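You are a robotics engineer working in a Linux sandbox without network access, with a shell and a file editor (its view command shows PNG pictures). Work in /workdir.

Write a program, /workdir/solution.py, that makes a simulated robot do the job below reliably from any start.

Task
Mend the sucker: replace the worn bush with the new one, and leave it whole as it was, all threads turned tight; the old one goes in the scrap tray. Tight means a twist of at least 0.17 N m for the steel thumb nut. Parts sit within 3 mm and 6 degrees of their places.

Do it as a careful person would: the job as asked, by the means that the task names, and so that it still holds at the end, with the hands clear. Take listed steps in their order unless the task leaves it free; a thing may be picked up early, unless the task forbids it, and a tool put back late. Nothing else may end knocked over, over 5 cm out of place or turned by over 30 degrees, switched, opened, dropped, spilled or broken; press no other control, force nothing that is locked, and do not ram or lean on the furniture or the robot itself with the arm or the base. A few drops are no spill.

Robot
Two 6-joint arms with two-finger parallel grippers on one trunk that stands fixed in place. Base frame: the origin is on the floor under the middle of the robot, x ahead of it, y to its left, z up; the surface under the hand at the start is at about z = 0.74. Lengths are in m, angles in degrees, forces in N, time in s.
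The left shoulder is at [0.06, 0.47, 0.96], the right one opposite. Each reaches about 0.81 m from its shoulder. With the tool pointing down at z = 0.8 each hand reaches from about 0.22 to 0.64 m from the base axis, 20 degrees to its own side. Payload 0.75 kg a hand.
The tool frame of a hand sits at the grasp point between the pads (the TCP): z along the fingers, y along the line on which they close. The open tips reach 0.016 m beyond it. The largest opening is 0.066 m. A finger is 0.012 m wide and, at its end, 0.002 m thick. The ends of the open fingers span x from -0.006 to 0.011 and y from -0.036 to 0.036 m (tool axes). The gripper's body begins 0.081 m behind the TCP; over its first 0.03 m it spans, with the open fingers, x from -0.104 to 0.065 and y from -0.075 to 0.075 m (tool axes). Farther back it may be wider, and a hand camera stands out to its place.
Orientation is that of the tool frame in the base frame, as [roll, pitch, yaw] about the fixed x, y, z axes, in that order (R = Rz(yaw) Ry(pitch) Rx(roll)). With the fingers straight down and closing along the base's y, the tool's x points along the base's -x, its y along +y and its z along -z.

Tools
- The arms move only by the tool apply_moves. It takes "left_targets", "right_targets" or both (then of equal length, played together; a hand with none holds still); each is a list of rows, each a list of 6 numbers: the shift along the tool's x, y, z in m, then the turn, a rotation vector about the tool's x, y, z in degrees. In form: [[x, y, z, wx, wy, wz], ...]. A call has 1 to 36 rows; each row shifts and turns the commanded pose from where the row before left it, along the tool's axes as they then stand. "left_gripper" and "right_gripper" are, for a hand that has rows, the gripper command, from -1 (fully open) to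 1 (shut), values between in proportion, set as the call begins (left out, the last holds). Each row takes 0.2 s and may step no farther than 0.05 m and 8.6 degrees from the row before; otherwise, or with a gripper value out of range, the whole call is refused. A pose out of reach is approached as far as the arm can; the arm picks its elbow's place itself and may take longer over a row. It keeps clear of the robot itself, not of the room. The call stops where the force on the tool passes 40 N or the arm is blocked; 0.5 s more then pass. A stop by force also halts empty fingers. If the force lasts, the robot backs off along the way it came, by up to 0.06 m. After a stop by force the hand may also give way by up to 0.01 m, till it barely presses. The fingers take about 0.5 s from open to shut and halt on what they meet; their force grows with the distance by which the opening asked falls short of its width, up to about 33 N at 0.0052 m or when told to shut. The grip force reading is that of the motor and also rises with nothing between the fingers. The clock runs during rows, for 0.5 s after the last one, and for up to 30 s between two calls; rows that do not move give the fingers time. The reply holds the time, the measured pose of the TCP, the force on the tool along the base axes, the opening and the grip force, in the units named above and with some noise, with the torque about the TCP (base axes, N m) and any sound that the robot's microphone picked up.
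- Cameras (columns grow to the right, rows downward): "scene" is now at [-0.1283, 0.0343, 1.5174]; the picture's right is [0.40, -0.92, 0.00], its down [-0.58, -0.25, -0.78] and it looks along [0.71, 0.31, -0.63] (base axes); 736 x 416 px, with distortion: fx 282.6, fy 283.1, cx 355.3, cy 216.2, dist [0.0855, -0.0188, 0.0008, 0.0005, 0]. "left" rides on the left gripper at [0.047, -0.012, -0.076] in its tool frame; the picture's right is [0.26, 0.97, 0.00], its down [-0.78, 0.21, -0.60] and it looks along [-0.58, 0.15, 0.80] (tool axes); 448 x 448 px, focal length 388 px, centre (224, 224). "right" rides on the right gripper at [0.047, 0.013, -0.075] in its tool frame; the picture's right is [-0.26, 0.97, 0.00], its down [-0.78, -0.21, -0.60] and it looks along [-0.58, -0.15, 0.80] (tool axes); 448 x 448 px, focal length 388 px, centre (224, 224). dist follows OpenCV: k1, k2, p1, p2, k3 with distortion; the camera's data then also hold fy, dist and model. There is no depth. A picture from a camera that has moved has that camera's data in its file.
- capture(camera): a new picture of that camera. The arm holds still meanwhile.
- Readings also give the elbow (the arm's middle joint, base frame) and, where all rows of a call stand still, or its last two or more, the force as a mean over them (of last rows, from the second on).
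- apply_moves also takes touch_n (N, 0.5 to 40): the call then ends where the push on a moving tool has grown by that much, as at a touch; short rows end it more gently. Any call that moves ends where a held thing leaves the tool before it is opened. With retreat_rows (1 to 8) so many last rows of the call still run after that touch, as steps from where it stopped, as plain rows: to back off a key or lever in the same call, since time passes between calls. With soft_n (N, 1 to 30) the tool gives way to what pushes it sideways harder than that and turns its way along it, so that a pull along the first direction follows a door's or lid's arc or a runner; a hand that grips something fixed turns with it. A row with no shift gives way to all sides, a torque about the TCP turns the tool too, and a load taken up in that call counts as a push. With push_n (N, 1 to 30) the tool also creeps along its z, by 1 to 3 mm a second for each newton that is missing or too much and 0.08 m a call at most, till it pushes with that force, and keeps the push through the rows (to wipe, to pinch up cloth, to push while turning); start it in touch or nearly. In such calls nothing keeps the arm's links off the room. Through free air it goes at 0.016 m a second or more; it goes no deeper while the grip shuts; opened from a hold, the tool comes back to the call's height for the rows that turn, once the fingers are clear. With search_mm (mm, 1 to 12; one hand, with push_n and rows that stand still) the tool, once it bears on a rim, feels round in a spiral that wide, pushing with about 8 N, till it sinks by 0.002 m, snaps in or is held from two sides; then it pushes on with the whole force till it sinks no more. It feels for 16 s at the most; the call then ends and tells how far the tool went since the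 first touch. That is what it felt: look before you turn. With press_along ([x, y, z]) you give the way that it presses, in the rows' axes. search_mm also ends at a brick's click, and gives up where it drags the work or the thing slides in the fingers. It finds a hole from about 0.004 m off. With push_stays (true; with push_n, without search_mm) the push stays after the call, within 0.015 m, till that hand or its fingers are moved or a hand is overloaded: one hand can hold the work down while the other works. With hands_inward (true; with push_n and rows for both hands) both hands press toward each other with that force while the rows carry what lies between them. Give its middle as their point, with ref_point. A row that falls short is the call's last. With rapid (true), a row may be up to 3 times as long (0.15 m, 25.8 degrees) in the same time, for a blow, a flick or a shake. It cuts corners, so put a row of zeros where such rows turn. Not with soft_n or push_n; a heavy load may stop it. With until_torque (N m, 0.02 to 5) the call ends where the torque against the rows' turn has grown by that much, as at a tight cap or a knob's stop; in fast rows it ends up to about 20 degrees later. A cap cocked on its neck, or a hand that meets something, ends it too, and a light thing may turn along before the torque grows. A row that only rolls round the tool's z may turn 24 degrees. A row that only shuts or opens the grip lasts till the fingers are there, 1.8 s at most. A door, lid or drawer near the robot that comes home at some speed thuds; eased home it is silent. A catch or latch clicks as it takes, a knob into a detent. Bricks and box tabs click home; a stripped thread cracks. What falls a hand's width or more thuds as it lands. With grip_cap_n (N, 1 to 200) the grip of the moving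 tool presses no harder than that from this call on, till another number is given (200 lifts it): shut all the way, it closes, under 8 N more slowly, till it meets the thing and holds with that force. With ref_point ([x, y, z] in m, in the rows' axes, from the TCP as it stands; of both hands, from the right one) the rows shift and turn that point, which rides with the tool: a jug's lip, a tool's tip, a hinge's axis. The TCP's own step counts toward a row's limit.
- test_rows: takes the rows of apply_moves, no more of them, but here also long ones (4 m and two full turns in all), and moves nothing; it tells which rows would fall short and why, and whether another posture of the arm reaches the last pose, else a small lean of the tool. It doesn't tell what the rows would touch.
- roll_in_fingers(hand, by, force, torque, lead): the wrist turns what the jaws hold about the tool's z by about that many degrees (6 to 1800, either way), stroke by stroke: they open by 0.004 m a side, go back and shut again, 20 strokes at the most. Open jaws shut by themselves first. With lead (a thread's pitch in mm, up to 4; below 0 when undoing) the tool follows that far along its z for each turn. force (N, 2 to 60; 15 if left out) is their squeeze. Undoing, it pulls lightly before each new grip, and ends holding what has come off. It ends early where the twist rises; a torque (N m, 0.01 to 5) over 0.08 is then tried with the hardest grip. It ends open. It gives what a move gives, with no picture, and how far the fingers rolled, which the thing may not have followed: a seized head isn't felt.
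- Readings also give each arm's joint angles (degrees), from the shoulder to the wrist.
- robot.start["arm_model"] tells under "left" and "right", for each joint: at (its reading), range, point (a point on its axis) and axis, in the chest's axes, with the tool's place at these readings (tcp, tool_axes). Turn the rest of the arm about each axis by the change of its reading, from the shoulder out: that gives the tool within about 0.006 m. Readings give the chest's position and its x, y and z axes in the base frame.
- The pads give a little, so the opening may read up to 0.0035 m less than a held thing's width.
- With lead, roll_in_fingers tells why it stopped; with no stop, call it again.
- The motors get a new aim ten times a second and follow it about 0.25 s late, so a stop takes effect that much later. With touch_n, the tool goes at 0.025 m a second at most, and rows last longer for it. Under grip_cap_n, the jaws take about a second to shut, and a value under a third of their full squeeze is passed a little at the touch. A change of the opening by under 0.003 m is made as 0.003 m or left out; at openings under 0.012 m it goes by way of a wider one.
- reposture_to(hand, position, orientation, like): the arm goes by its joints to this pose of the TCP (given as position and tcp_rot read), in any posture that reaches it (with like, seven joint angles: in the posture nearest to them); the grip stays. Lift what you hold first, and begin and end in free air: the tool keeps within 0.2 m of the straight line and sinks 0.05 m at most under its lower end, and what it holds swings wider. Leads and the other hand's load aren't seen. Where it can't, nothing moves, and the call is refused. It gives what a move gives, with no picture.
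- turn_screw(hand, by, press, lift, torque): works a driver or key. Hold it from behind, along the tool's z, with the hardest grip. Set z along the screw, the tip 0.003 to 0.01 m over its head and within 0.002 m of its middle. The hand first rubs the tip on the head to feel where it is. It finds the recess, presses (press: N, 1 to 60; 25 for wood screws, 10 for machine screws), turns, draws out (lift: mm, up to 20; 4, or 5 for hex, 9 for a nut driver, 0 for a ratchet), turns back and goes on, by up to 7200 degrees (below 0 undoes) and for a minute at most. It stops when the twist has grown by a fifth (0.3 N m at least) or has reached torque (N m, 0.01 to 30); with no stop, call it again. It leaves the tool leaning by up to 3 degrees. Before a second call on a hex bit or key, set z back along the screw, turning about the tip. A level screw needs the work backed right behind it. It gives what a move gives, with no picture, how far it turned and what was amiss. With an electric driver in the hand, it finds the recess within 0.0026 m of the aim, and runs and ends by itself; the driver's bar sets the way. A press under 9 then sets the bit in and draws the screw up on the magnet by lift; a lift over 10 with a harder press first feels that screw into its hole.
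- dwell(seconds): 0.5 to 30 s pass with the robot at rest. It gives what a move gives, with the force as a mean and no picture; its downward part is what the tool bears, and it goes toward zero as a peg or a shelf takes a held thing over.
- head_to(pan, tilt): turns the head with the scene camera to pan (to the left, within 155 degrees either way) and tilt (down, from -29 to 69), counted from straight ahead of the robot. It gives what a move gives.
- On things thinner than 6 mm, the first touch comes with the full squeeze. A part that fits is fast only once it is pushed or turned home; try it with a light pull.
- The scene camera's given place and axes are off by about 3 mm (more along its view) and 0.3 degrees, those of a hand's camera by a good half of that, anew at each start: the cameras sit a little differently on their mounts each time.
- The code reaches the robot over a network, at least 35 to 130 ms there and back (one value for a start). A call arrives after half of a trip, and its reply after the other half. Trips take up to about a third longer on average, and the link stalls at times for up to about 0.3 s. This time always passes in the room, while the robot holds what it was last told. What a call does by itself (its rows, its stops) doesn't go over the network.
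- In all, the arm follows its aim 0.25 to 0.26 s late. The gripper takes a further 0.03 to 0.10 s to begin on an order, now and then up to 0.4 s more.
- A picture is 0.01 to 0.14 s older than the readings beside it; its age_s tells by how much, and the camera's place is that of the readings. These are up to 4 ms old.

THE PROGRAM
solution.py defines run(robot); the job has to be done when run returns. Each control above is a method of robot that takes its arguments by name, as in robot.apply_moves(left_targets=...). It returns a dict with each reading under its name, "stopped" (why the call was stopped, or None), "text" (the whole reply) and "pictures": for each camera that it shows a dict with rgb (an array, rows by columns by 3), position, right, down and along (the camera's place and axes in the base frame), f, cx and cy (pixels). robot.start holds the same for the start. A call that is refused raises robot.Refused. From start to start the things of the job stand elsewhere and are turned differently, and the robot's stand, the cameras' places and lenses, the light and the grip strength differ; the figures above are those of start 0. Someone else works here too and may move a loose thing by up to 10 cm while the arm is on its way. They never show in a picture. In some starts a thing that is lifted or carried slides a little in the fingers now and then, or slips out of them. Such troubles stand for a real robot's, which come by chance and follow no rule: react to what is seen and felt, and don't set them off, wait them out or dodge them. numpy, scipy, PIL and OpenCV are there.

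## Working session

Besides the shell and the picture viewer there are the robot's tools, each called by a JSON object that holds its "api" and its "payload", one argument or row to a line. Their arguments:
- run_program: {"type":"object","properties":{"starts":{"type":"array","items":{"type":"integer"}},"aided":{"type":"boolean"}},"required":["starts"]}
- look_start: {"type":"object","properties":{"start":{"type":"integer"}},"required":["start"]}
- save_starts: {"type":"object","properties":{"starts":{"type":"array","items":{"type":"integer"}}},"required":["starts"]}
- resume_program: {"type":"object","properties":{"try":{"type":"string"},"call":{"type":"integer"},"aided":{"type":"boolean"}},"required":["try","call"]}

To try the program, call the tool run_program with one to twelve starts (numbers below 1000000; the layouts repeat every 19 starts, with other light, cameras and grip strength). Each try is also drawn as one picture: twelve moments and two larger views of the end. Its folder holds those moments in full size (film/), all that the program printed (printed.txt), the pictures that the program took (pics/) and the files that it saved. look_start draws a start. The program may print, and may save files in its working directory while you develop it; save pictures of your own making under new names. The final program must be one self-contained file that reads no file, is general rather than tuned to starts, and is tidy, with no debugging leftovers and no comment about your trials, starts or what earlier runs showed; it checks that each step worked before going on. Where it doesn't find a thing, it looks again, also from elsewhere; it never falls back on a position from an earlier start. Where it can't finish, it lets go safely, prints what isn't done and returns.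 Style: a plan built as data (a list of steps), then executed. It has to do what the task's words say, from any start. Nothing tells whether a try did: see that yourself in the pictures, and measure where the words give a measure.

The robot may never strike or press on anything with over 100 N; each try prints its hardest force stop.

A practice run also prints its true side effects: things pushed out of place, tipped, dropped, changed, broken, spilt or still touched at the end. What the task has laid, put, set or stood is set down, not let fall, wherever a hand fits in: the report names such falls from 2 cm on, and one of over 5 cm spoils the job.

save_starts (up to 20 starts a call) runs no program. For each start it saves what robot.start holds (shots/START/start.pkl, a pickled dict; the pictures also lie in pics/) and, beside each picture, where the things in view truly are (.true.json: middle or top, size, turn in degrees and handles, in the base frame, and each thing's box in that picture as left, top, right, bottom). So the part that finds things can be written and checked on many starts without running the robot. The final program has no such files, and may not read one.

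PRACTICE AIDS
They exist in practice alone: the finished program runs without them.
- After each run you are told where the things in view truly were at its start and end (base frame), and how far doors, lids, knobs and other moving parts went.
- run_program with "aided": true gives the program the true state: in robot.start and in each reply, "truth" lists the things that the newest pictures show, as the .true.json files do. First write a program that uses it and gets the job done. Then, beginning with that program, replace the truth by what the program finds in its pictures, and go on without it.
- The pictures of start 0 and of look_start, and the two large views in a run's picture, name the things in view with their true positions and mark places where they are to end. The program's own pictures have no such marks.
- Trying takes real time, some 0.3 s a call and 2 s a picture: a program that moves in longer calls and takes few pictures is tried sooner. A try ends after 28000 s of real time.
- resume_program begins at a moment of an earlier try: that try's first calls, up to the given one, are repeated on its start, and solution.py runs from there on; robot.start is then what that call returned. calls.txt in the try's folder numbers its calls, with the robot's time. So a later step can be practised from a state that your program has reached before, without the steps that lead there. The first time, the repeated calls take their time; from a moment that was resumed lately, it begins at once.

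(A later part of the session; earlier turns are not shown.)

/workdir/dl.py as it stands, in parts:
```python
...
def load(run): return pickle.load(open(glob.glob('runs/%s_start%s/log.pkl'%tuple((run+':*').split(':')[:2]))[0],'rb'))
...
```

```bash
cd /workdir && cat src/p2_vision.py src/p2b_scene.py src/dev.py ed.py tr.sh
```

```text
# ---------------------------------------------------------------- fitting shapes to a picture

RAY_STEPS = np.cumsum(np.linspace(0.5, 3.5, 64))


def camera_pose(picture):
    axes = np.array([picture["right"], picture["down"], picture["along"]]).T
    return pose(Rotation.from_matrix(axes).as_matrix(), 1000 * np.array(picture["position"]))


class Fit:
    """Where a thing lies in the camera's frame, the share of its edges found, and how sure it is."""

    def __init__(self, frame, score=0.0, count=0, information=np.zeros((6, 6))):
        self.frame, self.score, self.count, self.information = frame, score, count, information


class View:
    """One picture of a hand camera."""

    def __init__(self, picture):
        self.rgb = picture["rgb"]
        self.f, self.centre = picture["f"], np.array([picture["cx"], picture["cy"]]) - 0.5
        self.smooth = cv2.GaussianBlur(self.rgb.astype(np.float32), (0, 0), 0.7)
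        slopes = np.linalg.norm(cv2.Sobel(self.smooth, cv2.CV_32F, 1, 0), axis=2) / 8 / np.sqrt(3)
        self.faint = max(2.5, 8 * np.percentile(slopes, 30))
        self.hidden = np.zeros(self.rgb.shape[:2], np.uint8)
        self.camera = camera_pose(picture)
        self.maps, self.anchored = None, False

    def project(self, points):
        return points[..., :2] / points[..., 2:] * self.f + self.centre

    def ground_at(self, pixel, height):
        """The point at a height that shows at a pixel."""
        ray = self.camera[:3, :3] @ np.r_[(pixel - self.centre) / self.f, 1]
        return self.camera[:3, 3] + ray * (height - self.camera[2, 3]) / min(ray[2], -1e-3)

    def ground_points(self, height, step):
        """Points at a height, so many pixels apart, that are near enough to show a part."""
        rows, columns = (range(step // 2, size, step) for size in self.hidden.shape)
        points = [self.ground_at(np.array([x, y]), height) for y in rows for x in columns]
        return [point for point in points if np.linalg.norm(point - self.camera[:3, 3]) < 450]

    def lacks(self, points, colour, solids):
        """Whether many of the visible points (camera frame) have not got a colour."""
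        x, y = np.round(self.project(points[self.unblocked(points, solids)])).astype(int).T
        return colour(self.smooth[y, x]).sum() < 0.55 * len(x)

    def hide_fingers(self, tool, width):
        for side in (-1, 1):
            corners = self.project(apply(tool, finger_corners(width, side))).astype(np.int32)
            cv2.fillConvexPoly(self.hidden, cv2.convexHull(corners), 1)
        self.hidden = cv2.dilate(self.hidden, np.ones((7, 7), np.uint8))

    def unblocked(self, points, solids):
        """Which points (camera frame) are in the picture, with no finger or solid before them."""
        pixels = self.project(points)
        ok = (points[:, 2] > 20) & (pixels > 4).all(1) & (pixels < np.array(self.hidden.shape[::-1]) - 5).all(1)
        ok[ok] = self.hidden[pixels[ok, 1].astype(int), pixels[ok, 0].astype(int)] == 0
        seen = points[ok]
        rays = seen[:, None] * np.maximum(1 - RAY_STEPS / np.linalg.norm(seen, axis=1)[:, None], 0.05)[..., None]
        free = np.ones(len(seen), bool)
        for shapes, frame in solids:
            local = apply(inv(frame), rays)
            for shape in shapes:
                free &= ~shape.inside(local).any(1)
        ok[ok] = free
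        return ok

    def edges(self, group, frame, others=()):
        """The visible edges of a group of (shapes, place in the group) that lies at frame."""
        rows = []
        for shapes, place in group:
            eye = inv(frame @ place)[:3, 3]
            own = np.vstack([edge for shape in shapes for edge in shape.edges(eye)])
            rows.append(np.c_[apply(place, own[:, :3]), own[:, 3:] @ place[:3, :3].T])
        rows = np.vstack(rows)
        solids = [(shapes, frame @ place) for shapes, place in group] + list(others)
        return rows[self.unblocked(apply(frame, rows[:, :3]), solids)]

    def across(self, edges, frame):
        """Edge points in the camera's frame, their pixels, and the unit normals in the picture."""
        points = apply(frame, edges[:, :3])
        pixels = self.project(points)
        along = self.project(points + 0.1 * edges[:, 3:] @ frame[:3, :3].T) - pixels
        along /= np.linalg.norm(along, axis=1)[:, None] + 1e-12
        return points, pixels, np.c_[-along[:, 1], along[:, 0]]

    def steps_across(self, pixels, normals, reach):
        """Offsets along the normals at which the colour steps, and the weight (0 to 1) of each."""
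        s = np.arange(-reach - 1.5, reach + 1.6, 0.5)
        profile = 0
        for k in (-1.2, 0, 1.2):
            at = (pixels + k * normals[:, ::-1] * [1, -1])[:, None] + s[:, None] * normals[:, None]
            at = at.astype(np.float32)
            profile = profile + cv2.remap(self.smooth, at[..., 0], at[..., 1], cv2.INTER_CUBIC,
                                          borderMode=cv2.BORDER_REPLICATE) / 3
        slope = np.linalg.norm(profile[:, 2:] - profile[:, :-2], axis=2) / np.sqrt(3)
        a, b, c = slope[:, :-2], slope[:, 1:-1], slope[:, 2:]
        peak = (b > a) & (b >= c) & (b > self.faint / 2)
        offsets = s[2:-2] + peak * 0.25 * (a - c) / np.minimum(a - 2 * b + c, -1e-6)
        return offsets, peak * b ** 2 / (b ** 2 + self.faint ** 2)

    def refine(self, edges, frame, prior, stiffness, about, scales):
        """Pull the edges onto the picture's, at ever finer scales, against a spring to the prior."""
        for scale in scales:
            points, pixels, normals = self.across(edges, frame)
            offsets, strength = self.steps_across(pixels, normals, max(2, int(2 * scale + 0.5)))
            by_point = np.c_[normals * self.f, -(normals * (pixels - self.centre)).sum(1)] / points[:, 2:]
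            by_point = by_point @ frame[:3, :3]
            jacobian = np.c_[by_point, np.cross(edges[:, :3] - about, by_point)]
            moved = inv(prior) @ frame
            stretch = np.r_[apply(moved, about) - about, logm(moved[:3, :3])]
            step = np.zeros(6)
            for _ in range(4):
                weights = strength * np.exp(-0.5 * ((offsets - (jacobian @ step)[:, None]) / scale) ** 2)
                total = weights.sum(1) + 1e-9
                trust = total / (total + 0.25) / (4 * max(scale, 1.0) ** 2)
                information = jacobian.T @ (jacobian * trust[:, None])
                pull = jacobian.T @ (trust * (weights * offsets).sum(1) / total)
                step = np.linalg.solve(information + stiffness, pull - stiffness @ stretch)
            frame = frame @ twist(step, about)
        return Fit(frame, weights.max(1).mean(), len(edges), information)

    def edge_maps(self):
        """Blurred maps of edge strength for twelve directions."""
        if self.maps is None:
            gx, gy = (cv2.Sobel(self.smooth, cv2.CV_32F, *d) / 8 for d in ((1, 0), (0, 1)))
            power = (gx ** 2 + gy ** 2).mean(2)
            self.maps = []
            for a in np.arange(12) * np.pi / 12:
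                share = ((gx * np.cos(a) + gy * np.sin(a)) ** 2).mean(2) / (power + 1e-3)
                strength = (share ** 4 * power / (power + self.faint ** 2) * (self.hidden == 0)).astype(np.float32)
                self.maps.append(cv2.GaussianBlur(strength, (0, 0), 2) - cv2.GaussianBlur(strength, (0, 0), 12))
        return self.maps

    def best_shift(self, edges, frame, reach):
        """The merit and the size of the shift in the picture that lays the edges best."""
        _, pixels, normals = self.across(edges, frame)
        maps = np.pad(self.edge_maps(), ((0, 0), (reach, reach), (reach, reach)))
        bins = np.round(np.arctan2(normals[:, 1], normals[:, 0]) / (np.pi / 12)).astype(int) % 12
        merit = np.zeros((reach + 1, reach + 1))
        for (x, y), k in zip(np.round(pixels).astype(int), bins):
            if 0 <= x < self.hidden.shape[1] and 0 <= y < self.hidden.shape[0]:
                merit += maps[k, y:y + 2 * reach + 1:2, x:x + 2 * reach + 1:2]
        row, column = np.unravel_index(merit.argmax(), merit.shape)
        return merit.max(), 2 * np.array([column, row]) - reach

    def guesses(self, edges, frame, about, reach, swing):
        """Likely poses round frame: nearer, farther, rolled, and shifted by up to reach pixels."""
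        middle = apply(frame, about)
        sight = middle / np.linalg.norm(middle)
        found = []
        for roll in (-4, 0, 4) if swing else (0,):
            for far in (-0.1, -0.05, 0, 0.05, 0.1) if swing else (0,):
                trial = twist(np.r_[middle * far, np.radians(roll) * sight], middle) @ frame
                merit, by = self.best_shift(edges[::1 + len(edges) // 400], trial, reach)
                ray = np.r_[(self.project(middle) + by - self.centre) / self.f, 1]
                found.append((merit, pose(expm(np.cross(sight, ray / np.linalg.norm(ray)))) @ trial))
        return [trial for _, trial in sorted(found, key=lambda pair: -pair[0])[:4]]

    def fit(self, group, prior, spread, about, others=(), reach=0, swing=False):
        """Find a group near its prior pose; spread is that pose's covariance about a point of it."""
        stiffness, about = np.linalg.inv(spread), np.array(about, float)
        edges = self.edges(group, prior, others)
        best = Fit(prior)
        if len(edges) < 20:
            return best
        for frame in [prior] + (self.guesses(edges, prior, about, reach, swing) if reach else []):
            found = Fit(frame)
            for scales in ((5, 4, 3, 2) if swing else (3, 2), (2, 1.5, 1, 1, 0.7, 0.7)):
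                edges = self.edges(group, found.frame, others)
                found = self.refine(edges, found.frame, prior, stiffness, about, scales) \
                    if len(edges) >= 20 else Fit(frame)
            if found.score * np.sqrt(found.count) > 1.02 * best.score * np.sqrt(best.count):
                best = found
        return best


def spread_of(shifts, turns):
    return np.diag(np.r_[shifts, np.radians(turns)] ** 2)



# ---------------------------------------------------------------- the scene camera

class Scene:
    """One picture of the scene camera, resampled as maps of level planes."""

    CELL = 3.0
    GRID = np.stack(np.meshgrid(np.arange(120, 900, CELL), np.arange(-450, 700, CELL), indexing="ij"), -1)

    def __init__(self, picture):
        self.rgb, self.camera = picture["rgb"], camera_pose(picture)
        self.lens = np.array([[picture["f"], 0, picture["cx"] - 0.5],
                              [0, picture.get("fy", picture["f"]), picture["cy"] - 0.5], [0, 0, 1]])
        self.distortion = np.array(picture.get("dist", np.zeros(5)), float)

    def colours(self, points):
        """The colours seen at a two-dimensional array of points."""
        seen = apply(inv(self.camera), points.reshape(-1, 3))
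        pixels = cv2.projectPoints(seen, np.zeros(3), np.zeros(3), self.lens, self.distortion)[0]
        pixels = pixels.reshape(*points.shape[:2], 2).astype(np.float32)
        return cv2.remap(self.rgb, pixels[..., 0], pixels[..., 1], cv2.INTER_LINEAR)

    def plane(self, height):
        return self.colours(np.dstack([self.GRID, np.full(self.GRID.shape[:2], TABLE + height)]))

    def patches(self, colour, height, least, most):
        """The points of each patch of a colour whose area on a plane lies between two bounds."""
        count, labels, stats, _ = cv2.connectedComponentsWithStats(colour(self.plane(height)).astype(np.uint8))
        return [self.GRID[labels == k] for k in range(1, count) if least < stats[k, 4] * self.CELL ** 2 < most]

    def suckers(self):
        """Likely poses of the sucker, the best first: a red cup over a blue plate."""
        plate = np.array([(x, y, z) for x in range(-56, 57, 8) for y, z in ((-19, 63), (-15, 68), (15, 68))], float)
        beside = np.array([(x, y, 66) for x in range(-56, 57, 16) for y in (-32, 30)] +
                          [(x, y, 66) for x in (-68, 68) for y in range(-16, 17, 8)], float)
        found = []
        for cup in self.patches(red, 112, 300, 2500):
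            places = [yawed(yaw, [*cup.mean(0) + (x, y), TABLE])
                      for yaw in range(-180, 0, 2) for x in (-6, -3, 0, 3, 6) for y in (-6, -3, 0, 3, 6)]
            inner, outer = (np.clip(-sum(ratios(self.colours(np.array([apply(p, points) for p in places])))), 0, 1)
                            for points in (plate, beside))
            merit = inner.mean(1) - outer.mean(1)
            found.append((merit.max(), places[merit.argmax()]))
        return [place for merit, place in sorted(found, key=lambda pair: -pair[0]) if merit > 0.1]

    def trays(self):
        """Places of red patches of the scrap tray's size, the largest first."""
        patches = sorted(self.patches(red, 14, 6000, 25000), key=len, reverse=True)
        middles = [cv2.minAreaRect(patch.astype(np.float32))[0] for patch in patches]
        return [shift(x, y, TABLE) for x, y in middles]

    def bushes(self):
        return [shift(*patch.mean(0), TABLE) for patch in self.patches(brass, 20, 250, 2200)]

    def room(self):
        """For each cell of the grid, how far the bare bench reaches round it."""
        logs = np.log(cv2.medianBlur(self.plane(0), 5).astype(np.float32) + 8)
        smooth = np.linalg.norm([cv2.Sobel(logs, cv2.CV_32F, *d) / 8 for d in ((1, 0), (0, 1))], axis=(0, 3)) < 0.045
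        count, labels = cv2.connectedComponents(smooth.astype(np.uint8), connectivity=4)
        ahead = (np.abs(self.GRID - [400, 150]) < [130, 250]).all(2) & smooth
        bench = labels == np.bincount(labels[ahead], minlength=1).argmax()
        count, labels, stats, _ = cv2.connectedComponentsWithStats((~bench).astype(np.uint8))
        bench |= stats[labels, 4] < 30
        return cv2.distanceTransform(np.pad(bench, 1).astype(np.uint8), cv2.DIST_L2, 5)[1:-1, 1:-1] * self.CELL

import pickle as _pickle, time as _time, copy as _copy, glob as _glob, traceback as _tb
np.set_printoptions(suppress=True, linewidth=200, precision=2)
DEV = dict(n=0, truth=None, log=[], fits=[], pics=[], marks={}, base=None, depth=0, job=None)
_trace = open('trace.txt', 'w')
def say(*a):
    print(f'{DEV["n"]:4d} ' + '  ' * DEV['depth'] + ' '.join(str(x) for x in a), file=_trace, flush=True)
def _r(x, k=1): return np.round(x, k)
def _rel(frame, point=np.zeros(3)):
    J = DEV['job']
    return apply(inv(J.sucker) @ frame, point) if J is not None and J.sucker is not None else apply(frame, point)
def _tilt(frame): return np.degrees(np.arccos(np.clip(frame[2, 2], -1, 1)))
def _true(name):
    J = DEV['job']; out = []
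    for t in DEV['truth'] or []:
        if 'centre' in t and name.split()[-1] in t['name'] and ('bush' not in name or name == t['name']):
            out.append((t['centre'], t))
    return out
def _truth_text(part):
    J = DEV['job']; c = _true(part.name)
    if not c or part.place is None: return ''
    t = min(c, key=lambda p: np.linalg.norm(1000 * np.array(p[0]) - part.place[:3, 3]))[1]
    S = DEV.get('true_sucker', J.sucker)
    return f"| true {_r(apply(inv(S), 1000 * np.array(t['centre']))[:2], 0)} foot {round(t['foot_top_z'][0] * 1000 - 740)} tilt {t['tilt']}"
class _Robot:
    def __init__(s, r, start): s._r = r; s.start = start; s.Refused = r.Refused
    def __getattr__(s, name):
        f = getattr(s._r, name)
        def call(**kw):
            DEV['n'] += 1
            r = f(**kw)
            if r.get('truth') and r.get('pictures'): DEV['truth'] = r['truth']
            if r.get('heard') or 'push_n' in kw: say('!', name, 'HEARD', r.get('heard'), r.get('stopped'), r.get('the left tool went since the first touch'), r.get('left_mean force'), 'clock', r['clock'])
            DEV['log'].append((DEV['n'], name, kw, {k: v for k, v in r.items() if k != 'pictures'}))
            for cam, p in r.get('pictures', {}).items():
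                DEV['pics'].append((DEV['n'], cam, {**p, 'rgb': cv2.imencode('.png', p['rgb'])[1]}))
            return r
        return call
_send = Arm.send
def _logged_send(a, commands, opening=None, **o):
    try: return _send(a, commands, opening, **o)
    finally:
        J = DEV['job']; r = a.reply; s = a.side
        t = a.tool; pt = J.hold[:3, 3] if J.held and J.arm is a else PADS
        say(f". {'foot' if pt is not PADS else 'pads'} {_r(_rel(t, pt))} hd {wrap(yaw_of(t) + 180):.0f} lag {_r(np.degrees(a.angles - a.aims() - a.sag))} eff {a.effort():.1f} w {a.width:.1f} g {r[s + '_grip_force']:.0f} F {_r(r[s + '_ft_force'], 0)} Tz {r[s + '_torque'][2]} tw {a.twisting():.2f}",
            '!' + r['stopped'][:70] if r['stopped'] else '', '!HEARD ' + str(r['heard']) if r.get('heard') else '', '!REACH' if 'out of reach' in r['text'] else '')
Arm.send = _logged_send
_fit = View.fit
def _name(s):
    for k, v in globals().items():
        if v is s: return k
    return '?'
def _logged_fit(self, group, prior, spread, about, others=(), reach=0, swing=False):
    found = _fit(self, group, prior, spread, about, others, reach, swing)
    DEV['fits'].append(dict(n=DEV['pics'][-1][0] if DEV['pics'] else 0, group=[(_name(s), p) for s, p in group], others=[(_name(s), p) for s, p in others],
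        prior=prior, spread=spread, about=about, reach=reach, swing=swing, frame=found.frame, score=found.score, count=found.count, hidden=np.packbits(self.hidden), camera=self.camera))
    return found
View.fit = _logged_fit
def _short(v):
    if isinstance(v, Part): return v.name
    if isinstance(v, np.ndarray) and v.shape == (4, 4): return f'@{_r(_rel(v))}'
    if isinstance(v, (float, np.floating)): return f'{v:.2f}'
    if isinstance(v, tuple): return '(' + ','.join(_short(x) for x in v) + ')'
    if isinstance(v, (View, range, Scene)): return ''
    if isinstance(v, Arm): return v.side
    if isinstance(v, list): return '[..]'
    return str(v)
def _wrap(cls, name, before=True, after=None):
    f = getattr(cls, name)
    def g(s, *a, **k):
        if before: say(f'> {name}', *[_short(x) for x in a], *[f'{x}={_short(y)}' for x, y in k.items()])
        DEV['depth'] += before; n0 = len(DEV['fits']); t0 = s.arm.tool if isinstance(s, Bench) else None
        h0 = s.hold if isinstance(s, Bench) else None
        try: r = f(s, *a, **k)
        except Trouble as e:
            DEV['depth'] -= before; say(f'< {name} RAISED {type(e).__name__} {e}'); raise
        DEV['depth'] -= before
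        if after: say(f'< {name}', after(s, a, r, DEV['fits'][n0:], t0, h0))
        return r
    setattr(cls, name, g)
def _best(fits):
    f = max(fits, key=lambda f: f['score'] * np.sqrt(f['count'])); return f"{f['score']:.2f}/{f['count']}"
def _sight(s, a, r, fits, t0, h0):
    g = gap(s.arm.tool, t0)
    return f"{_best(fits[:1])} {'' if r.anchored else 'LOOSE'} corr {_r(g[:3])} {_r(np.degrees(g[3:]))}"
def _held(s, a, r, fits, t0, h0):
    p = s.held; d = inv(h0) @ s.hold; c = UP * p.grip[1]
    return f"{p.name} {_best(fits)} {'MISSED' if h0 is s.hold else ''} moved {_r(apply(d, c) - c)} {_r(np.degrees(logm(d[:3, :3])))} foot {_r(_rel(p.place))} tilt {_tilt(p.place):.1f} {_truth_text(p)}"
def _located(s, a, r, fits, t0, h0):
    p = a[0]
    return f"{p.name} {r} {_best(fits) if fits else ''} " + (f"foot {_r(_rel(p.place))} mid {_r(_rel(p.place, p.middle)[:2])} tilt {_tilt(p.place):.1f} {_truth_text(p)}" if p.place is not None else '')
_ret = lambda s, a, r, *_: _short(r)
_wrap(Bench, 'sight', False, _sight); _wrap(Bench, 'see_held', False, _held); _wrap(Bench, 'locate', False, _located); _wrap(Bench, 'scan', False, _located)
for _n in ('creep', 'press'): _wrap(Arm, _n, True, _ret)
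_wrap(Arm, 'settle')
_wrap(Arm, 'find_mount', False, lambda s, a, r, fits, *_: f'{r} {_best(fits)}')
for _n in ('stance', 'free_spot'): _wrap(Hands, _n, False, _ret)
_wrap(Hands, 'tighten', True, _ret)
for _c, _skip in ((Bench, ('search', 'calibrate', 'look_at')), (Job, ('recover', 'retrieve', 'give_up', 'change_hands', 'stand_up')), (Hands, ('reach_for', 'let_go', 'draw_off', 'set_down', 'thread_on', 'push_home', 'carry_to_pin'))):
    for _n in _skip:
        if hasattr(_c, _n): _wrap(_c, _n)
def _plain(v):
    if isinstance(v, Part): return ('#part', v.name)
    if isinstance(v, Arm): return ('#arm', v.side)
    return _copy.deepcopy(v)
def mark(job, name):
    DEV['marks'][name] = dict(n=DEV['n'], truth=DEV['truth'], true_sucker=DEV.get('true_sucker'),
        job={k: _plain(v) for k, v in vars(job).items() if k not in ('robot', 'arms', 'parts')},
        arms={s: {k: _plain(v) for k, v in vars(a).items() if k not in ('robot', 'chain')} for s, a in job.arms.items()},
        parts={n: {k: _plain(v) for k, v in vars(p).items() if k in ('place', 'mounted', 'firm', 'lost')} for n, p in job.parts.items()})
    say(f'== {name} @call {DEV["n"]} clock {job.arm.reply["clock"]}')
def restore(job):
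    m = DEV['base']
    def live(v):
        if isinstance(v, tuple) and len(v) == 2 and isinstance(v[0], str):
            if v[0] == '#part': return job.parts[v[1]]
            if v[0] == '#arm': return job.arms[v[1]]
        return v
    for k, v in m['job'].items(): setattr(job, k, live(v))
    for s, d in m['arms'].items():
        for k, v in d.items(): setattr(job.arms[s], k, live(v))
    for n, d in m['parts'].items():
        for k, v in d.items(): setattr(job.parts[n], k, live(v))
    DEV['truth'] = m['truth']
    if 'fitter' not in m['job']: job.fitter = job.arms['left']
    for a in job.arms.values(): a.reset(); DEV['n'] -= 0
    if m['true_sucker'] is not None: DEV['true_sucker'] = m['true_sucker']
_init = Job.__init__
def _job_init(job, robot):
    _init(job, robot); DEV['job'] = job
    if DEV['base']: restore(job)
    else:
        for t in robot.start.get('truth') or []:
            if t['name'] == 'blue cover plate' and 'centre' in t: DEV['true_sucker'] = yawed(t['yaw'], [1000 * t['centre'][0], 1000 * t['centre'][1], TABLE])
Job.__init__ = _job_init
def _marked(k, f):
    def g(job, *a):
        if k not in DEV['marks']:
            mark(job, k)
        say('#####', f.__name__, *a); DEV['depth'] = 0
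        try: return f(job, *a)
        except Trouble as e:
            say('STEP RAISED', e); print(f'[{DEV["n"]}]', end=' '); raise
    g.__name__ = f.__name__; g.__doc__ = f.__doc__
    return g
_run = run
def run(robot):
    t = _time.time()
    start = robot.start
    PLAN[:] = [(_marked(k, step[0]), *step[1:]) for k, step in enumerate(PLAN)][:globals().get('UPTO', 99)]
    if 'arm_model' not in start or start.get('clock', 0) > 0.5:
        old = _pickle.load(open(_glob.glob(f'/workdir/runs/{RESUME[0]}*/log.pkl')[0], 'rb'))
        start = old['start']; DEV['base'] = old['marks'][RESUME[1]]; DEV['n'] = DEV['base']['n']
        PLAN[:] = PLAN[RESUME[2] if len(RESUME) > 2 else RESUME[1]:]
    try:
        _run(_Robot(robot, start))
        mark(DEV['job'], 'end')
    except Exception:
        say(_tb.format_exc()); print(_tb.format_exc()[-350:])
    finally:
        print('\ncalls', DEV['n'], 'pictures', len(DEV['pics']), 'real', round(_time.time() - t), 'clock', DEV['job'].arm.reply['clock'])
        DEV['start'] = start; DEV['job'] = None
        _pickle.dump(DEV, open('log.pkl', 'wb'))
def sub(path, old, new, count=1):
    path='src/'+path; s=open(path).read(); assert s.count(old)>=1, (path, old); open(path,'w').write(s.replace(old,new,count))
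def cut(path, first, last, new):
    path='src/'+path; s=open(path).read(); a=s.index(first); b=s.index(last,a+1) if last else len(s); open(path,'w').write(s[:a]+new+s[b:])
A,E4,H,J,P,V,S='p3_arm.py','p4_eyes.py','p5_hands.py','p6_job.py','p1b_parts.py','p2_vision.py','p2b_scene.py'
#!/bin/bash
# tr.sh run:start [from to [all]]: trace; without 'all' the single moves are left out unless flagged
if [[ $1 == *:* ]]; then f=runs/${1%:*}_start${1#*:}/trace.txt; else f=$(ls runs/$1_*/trace.txt | head -1); fi
awk -v a=${2:-0} -v b=${3:-99999} '$1>=a && $1<=b' $f | if [ -n "$4" ]; then cat; else grep -vE '^ *[0-9]+ +(\. [^!]*$|> (creep|settle|let_go|look_at)|< (stroke|settle True|creep -?0\.))'; fi | grep -vE '< press None|LOOSE corr \[0. 0. 0.\]' | sed -E 's/ +/ /g; s/\[ /[/g; s/ \]/]/g; s/\. /  /g; s/\.\]/]/g; s/-0 /0 /g; s/ +/ /g; s/^ //' | cut -c1-150
```

View /workdir/start0/pics/000_scene.png

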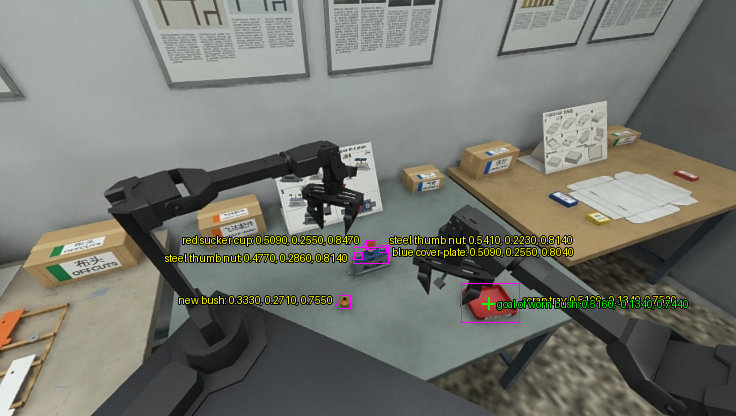

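```bash
cd /workdir && ls runs | tail -20; ./tr.sh 029:4 0 330 | cut -c1-130 | head -150
```

```text
020_start0
021_start0
022_start0
023_start0
024_start0
025_start0
026_start0
027_start0
027_start3
027_start9
028_start0
029_start1
029_start13
029_start3
029_start4
029_start7
029_start9
030_start1
031_start1
032_start1
0 == 0 @call 0 clock 0.0
0 ##### survey
4 > calibrate
6 < sight 0.76/1249 corr [3.2 8.2 -0.2] [-0.7 0.4 0.3]
7 < find_mount True 0.95/138
9 < sight 0.70/1252 corr [-2.2 0.1 0.4] [-0.2 0.1 -0]
11 < sight 0.74/1179 corr [-1.3 0.1 0.1] [0.1 0 0]
11 == 1 @call 11 clock 19.4
11 ##### take_off cup
11 > reach_for cup 
11 < stance (0.00,-31.43,0)
13 < sight 0.66/707 corr [-0.3 0.2 0.4] [-0.1 0.2 -0.1]
13 < locate cup True 0.81/137 foot [0 -0.1 98.9] mid [0 -0] tilt 0.2 | true [0 0] foot 99 tilt 0
15 < sight 0.64/691 corr [-0.4 0 -0.4] [0.1 0 -0]
15 < locate cup True 0.78/134 foot [0.1 0.1 98.7] mid [0.1 0.1] tilt 0.5 | true [0 0] foot 99 tilt 0
16 < creep -4.71
20 > draw_off cup
26 ! apply_moves HEARD pop None None None clock 37.3
26 foot [0.8 1.8 114.7] hd -32 lag [0.1 3.5 0.8 0 0.5 0] eff 28.3 w 28.9 g 33 F [19 -13 -16] Tz 0.02 tw -0.00 !HEARD pop 
28 < creep 1.54
28 < free_spot @[-69.6 -107 0]
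28 > set_down @[-69.6 -107 0]
28 < stance (0.00,-31.19,0)
30 < see_held cup 0.73/88 moved [-0.1 0.1 0.5] [-0.4 2.9 0] foot [-69.5 -108.2 8.9] tilt 3.2 | true [-69 -108] foot 9 tilt 1
30 < sight 0.60/188 corr [0.6 -0.2 -0.2] [0 0.1 -0]
35 < creep 3.91
39 < sight 0.69/358 corr [0.2 -0.2 -0.2] [0 0.2 -0]
39 < locate cup True 0.79/136 foot [-70.1 -109.1 -0.8] mid [-70.1 -109.1] tilt 0.3 | true [-70 -110] foot 0 tilt 0
39 == 2 @call 39 clock 54.5
39 ##### take_off ring
39 > reach_for ring 
39 < stance (0.00,-31.43,0)
41 < sight 0.64/555 corr [-0.6 0.3 -0.8] [0.1 0 -0]
41 < locate ring True 0.71/105 foot [0.8 0.9 95.4] mid [0.8 0.9] tilt 0.6 | true [1 1] foot 95 tilt 1
43 < sight 0.60/559 corr [0.3 -0.2 0.9] [0 -0.1 -0]
43 < locate ring True 0.70/105 foot [0.8 0.9 95.2] mid [0.8 1] tilt 0.7 | true [1 1] foot 95 tilt 1
45 < creep -1.00
47 > draw_off ring
53 < creep -3.27
53 < free_spot @[-7 -134.9 0]
53 > set_down @[-7 -134.9 0]
53 < stance (0.00,-39.81,0)
55 < see_held ring 0.85/60 moved [0.4 0.1 0] [0.3 0.4 -0] foot [-7.9 -136.1 9.6] tilt 0.8 | true [-8 -136] foot 9 tilt 1
61 < creep 3.75
65 < sight 0.66/131 corr [-0.3 0.5 0.1] [0 0.1 0.1]
65 < locate ring True 0.92/105 foot [-6.9 -134.8 -0.2] mid [-6.9 -134.8] tilt 0.1 | true [-7 -135] foot 0 tilt 0
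65 == 3 @call 65 clock 88.5
65 ##### press_piston
67 < sight 0.71/945 corr [-0.4 -0.3 0.1] [0.1 -0.1 0]
67 < locate piston True 0.72/169 foot [-0.1 -0.2 24.8] mid [0.5 0.9] tilt 1.6 | true [0 1] foot 26 tilt 1
67 > reach_for piston
67 < stance (0.00,-31.44,0)
69 < sight 0.66/617 corr [0.1 0 0.3] [-0.1 0 -0.1]
69 < locate piston True 0.72/177 foot [0 -0.1 25.1] mid [0.5 0.8] tilt 1.3 | true [0 1] foot 26 tilt 1
71 < sight 0.64/530 corr [0 0.1 -0.1] [0 0 -0.1]
71 < locate piston True 0.77/175 foot [0.1 -0.1 25.9] mid [0.5 0.6] tilt 1.0 | true [0 1] foot 26 tilt 1
72 < creep -6.53
84 < creep -2.19
89 < sight 0.69/906 corr [-0.5 0.1 0] [0 0 0.2]
89 < locate piston True 0.72/150 foot [0.1 0.1 16] mid [-0.1 -0.2] tilt 0.4 | true [0 0] foot 16 tilt 1
89 == 4 @call 89 clock 117.3
89 ##### unscrew first nut
89 > reach_for first nut
89 < stance (0.00,-89.19,0)
91 < sight 0.63/769 corr [0 0.2 0] [-0.2 -0.2 0]
91 < locate first nut True 0.73/95 foot [-44.7 0 67.7] mid [-44.8 0] tilt 0.5 | true [-45 0] foot 68 tilt 0
93 < sight 0.62/738 corr [-0.1 0.1 -1.1] [0.1 0.2 -0]
93 < locate first nut True 0.62/112 foot [-44.9 -0.1 67.9] mid [-44.9 -0] tilt 0.2 | true [-45 0] foot 68 tilt 0
95 < creep -1.70
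98 < creep -2.55
126 < sight 0.62/555 corr [0.2 -0.2 0.9] [-0.1 0 -0.2]
126 < locate first nut True 0.56/112 foot [-44.2 0.2 70.2] mid [-44.3 0.1] tilt 1.4 | true [-45 0] foot 71 tilt 0
128 < creep 1.53
164 < creep -3.82
172 < sight 0.62/569 corr [0.1 0.3 0.1] [0 0.1 0.1]
172 < locate first nut True 0.60/112 foot [-44.3 -0.1 73.2] mid [-44.4 -0.1] tilt 1.6 | true [-45 0] foot 74 tilt 0
176 > draw_off first nut
178 < free_spot @[-70.7 -179 0]
178 > set_down @[-70.7 -179 0]
178 < stance (0.00,-36.85,0)
180 < see_held first nut 0.38/77 moved [-0.3 0.5 0] [0.9 -1.7 -0] foot [-71.4 -180 15.1] tilt 1.7 | true [-70 -181] foot 15 tilt 0
180 < sight 0.69/70 corr [-0.6 0.4 -0] [0.2 0.1 -0.1]
184 < creep 15.67
184 < set_down RAISED Trouble something is in the way of the first nut
184 STEP RAISED something is in the way of the first nut
184 > recover
186 ##### unscrew first nut
186 < free_spot @[-70.7 -179 0]
186 > set_down @[-70.7 -179 0]
186 < stance (0.00,-36.85,0)
188 < see_held first nut 0.36/76 moved [-0.2 -0.1 0.2] [0 0.1 -0] foot [-71.7 -179.6 11.9] tilt 0.1 | true [-71 -180] foot 12 tilt
194 < creep 3.37
198 < sight 0.74/101 corr [-0.4 0.3 0.7] [0 0 -0]
198 < locate first nut True 0.64/112 foot [-71.9 -179.6 -0.2] mid [-71.9 -179.6] tilt 0.5 | true [-71 -180] foot 0 tilt 0
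198 == 5 @call 198 clock 317.2
198 ##### unscrew second nut
198 > reach_for second nut
198 < stance (3.50,-79.19,3)
200 < sight 0.66/267 corr [1 0.2 0.6] [0 0.3 -0]
200 < locate second nut True 0.59/112 foot [44.7 -0.1 68.8] mid [44.7 -0.1] tilt 0.2 | true [45 0] foot 68 tilt 0
202 < sight 0.67/244 corr [-0.2 0.1 0] [0 0.1 -0]
202 < locate second nut True 0.62/112 foot [44.8 0 68.8] mid [44.8 -0] tilt 0.1 | true [45 0] foot 68 tilt 0
204 < creep -4.52
213 < creep RAISED Trouble the left hand has been forced off its way
213 STEP RAISED the left hand has been forced off its way
213 > recover
216 ##### unscrew second nut
216 > reach_for second nut
216 < stance (3.50,-79.19,3)
218 < sight 0.77/175 corr [0.2 -0.1 -0] [0 0.1 0.1]
218 < locate second nut True 0.56/112 foot [44.7 -0.1 69] mid [44.8 -0] tilt 0.4 | true [45 0] foot 68 tilt 0
220 < sight 0.70/123 corr [0.2 -0.1 -0.1] [0 0.1 -0]
220 < locate second nut True 0.61/112 foot [45.3 -0.1 68.3] mid [45.2 -0] tilt 0.9 | true [45 0] foot 68 tilt 0
222 < creep -1.14
227 < creep -2.92
233 < creep -1.13
237 < creep -6.08
241 < creep 1.17
245 < creep -2.82
258 < creep -2.42
275 < creep -7.53
285 < sight 0.76/120 corr [-0.1 0.4 0.1] [0 0.1 0]
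285 < locate second nut True 0.52/112 foot [44.9 -0.2 72] mid [44.9 -0.1] tilt 1.1 | true [45 0] foot 71 tilt 0
308 < creep -1.06
312 < creep -1.26
322 < creep 1.56
324 < sight 0.77/108 corr [0.1 -0.1 0] [0 0.1 -0]
324 < locate second nut True 0.49/112 foot [46 0.7 73.3] mid [45.9 0.8] tilt 1.6 | true [45 0] foot 74 tilt 0
328 > draw_off second nut
330 < free_spot @[-132.1 -70.1 0]
330 > set_down @[-132.1 -70.1 0]
330 < stance (3.00,-21.76,3)
```

```bash
cd /workdir && grep -n "== " runs/029_start3/trace.txt | head -20; grep -n "stance" runs/029_start3/trace.txt | head -20 | cut -c1-80; python3 - <<'E'
import pickle,re
for r in ('029_start13','029_start7','029_start1'):
    D=pickle.load(open(f'runs/{r}/log.pkl','rb'))
    s=set()
    for n,name,kw,rep in D['log']:
        if rep.get('stopped'): s.add(re.sub(r'[0-9.]+','#',rep['stopped'])[:200])
    print(r,s)
E
```

```text
1:   0 == 0 @call 0 clock 0.0
15:  11 == 1 @call 11 clock 20.1
62:  38 == 2 @call 38 clock 52.1
109:  65 == 3 @call 65 clock 85.5
228: 137 == 4 @call 137 clock 161.8
360: 232 == 5 @call 232 clock 311.6
795: 542 == 6 @call 542 clock 679.0
881: 595 == 7 @call 595 clock 743.3
1001: 672 == 8 @call 672 clock 794.5
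1007: 674 == 9 @call 674 clock 855.5
1088: 725 == 10 @call 725 clock 910.2
1164: 771 == 11 @call 771 clock 961.5
1360: 881 == end @call 881 clock 1098.9
18:  11   < stance (6.00,-35.95,6)
44:  26   < stance (6.00,-35.99,6)
65:  38   < stance (6.00,-35.95,6)
91:  53   < stance (6.00,-43.94,6)
116:  67   < stance (9.00,-35.93,9)
155:  90   < stance (9.00,-35.94,9)
192: 112   < stance (9.00,-35.94,9)
231: 137   < stance (0.00,-89.28,0)
341: 219   < stance (0.00,-26.98,0)
363: 232   < stance (13.12,-69.28,12)
468: 308   < stance (13.25,-64.28,12)
759: 521   < stance (12.00,-35.30,12)
775: 528   < stance (12.00,-35.30,12)
798: 542   < stance (8.67,-89.28,6)
834: 565   < stance (8.60,-88.15,6)
864: 584   < stance (6.00,-17.58,6)
883: 595 < stance (26.96,-71.44,24)
885: 595   < stance (6.17,-39.28,6)
920: 621 < stance (26.81,-71.44,24)
923: 621   < stance (6.00,-57.22,6)
029_start13 {'stopped in row # (left hand): it sank and bears again, or is held from two sides; the commanded pose is now the measured one', 'stopped in row # (left hand): the held thing left the tool; the commanded pose is now the measured one', 'stopped in row # (left hand): the force on the tool passed its limit at # N (the readings are from after the stop); the commanded pose is now the measured one'}
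029_start7 {'stopped in row # (left hand): the held thing left the tool; the commanded pose is now the measured one', 'stopped in row # (left hand): the force on the tool passed its limit at # N (the readings are from after the stop); the commanded pose is now the measured one'}
029_start1 {'stopped in row # (left hand): it sank and bears again, or is held from two sides; the commanded pose is now the measured one', 'stopped in row # (left hand): the held thing left the tool; the commanded pose is now the measured one', 'stopped in row # (left hand): the force on the tool passed its limit at # N (the readings are from after the stop); the commanded pose is now the measured one'}
```

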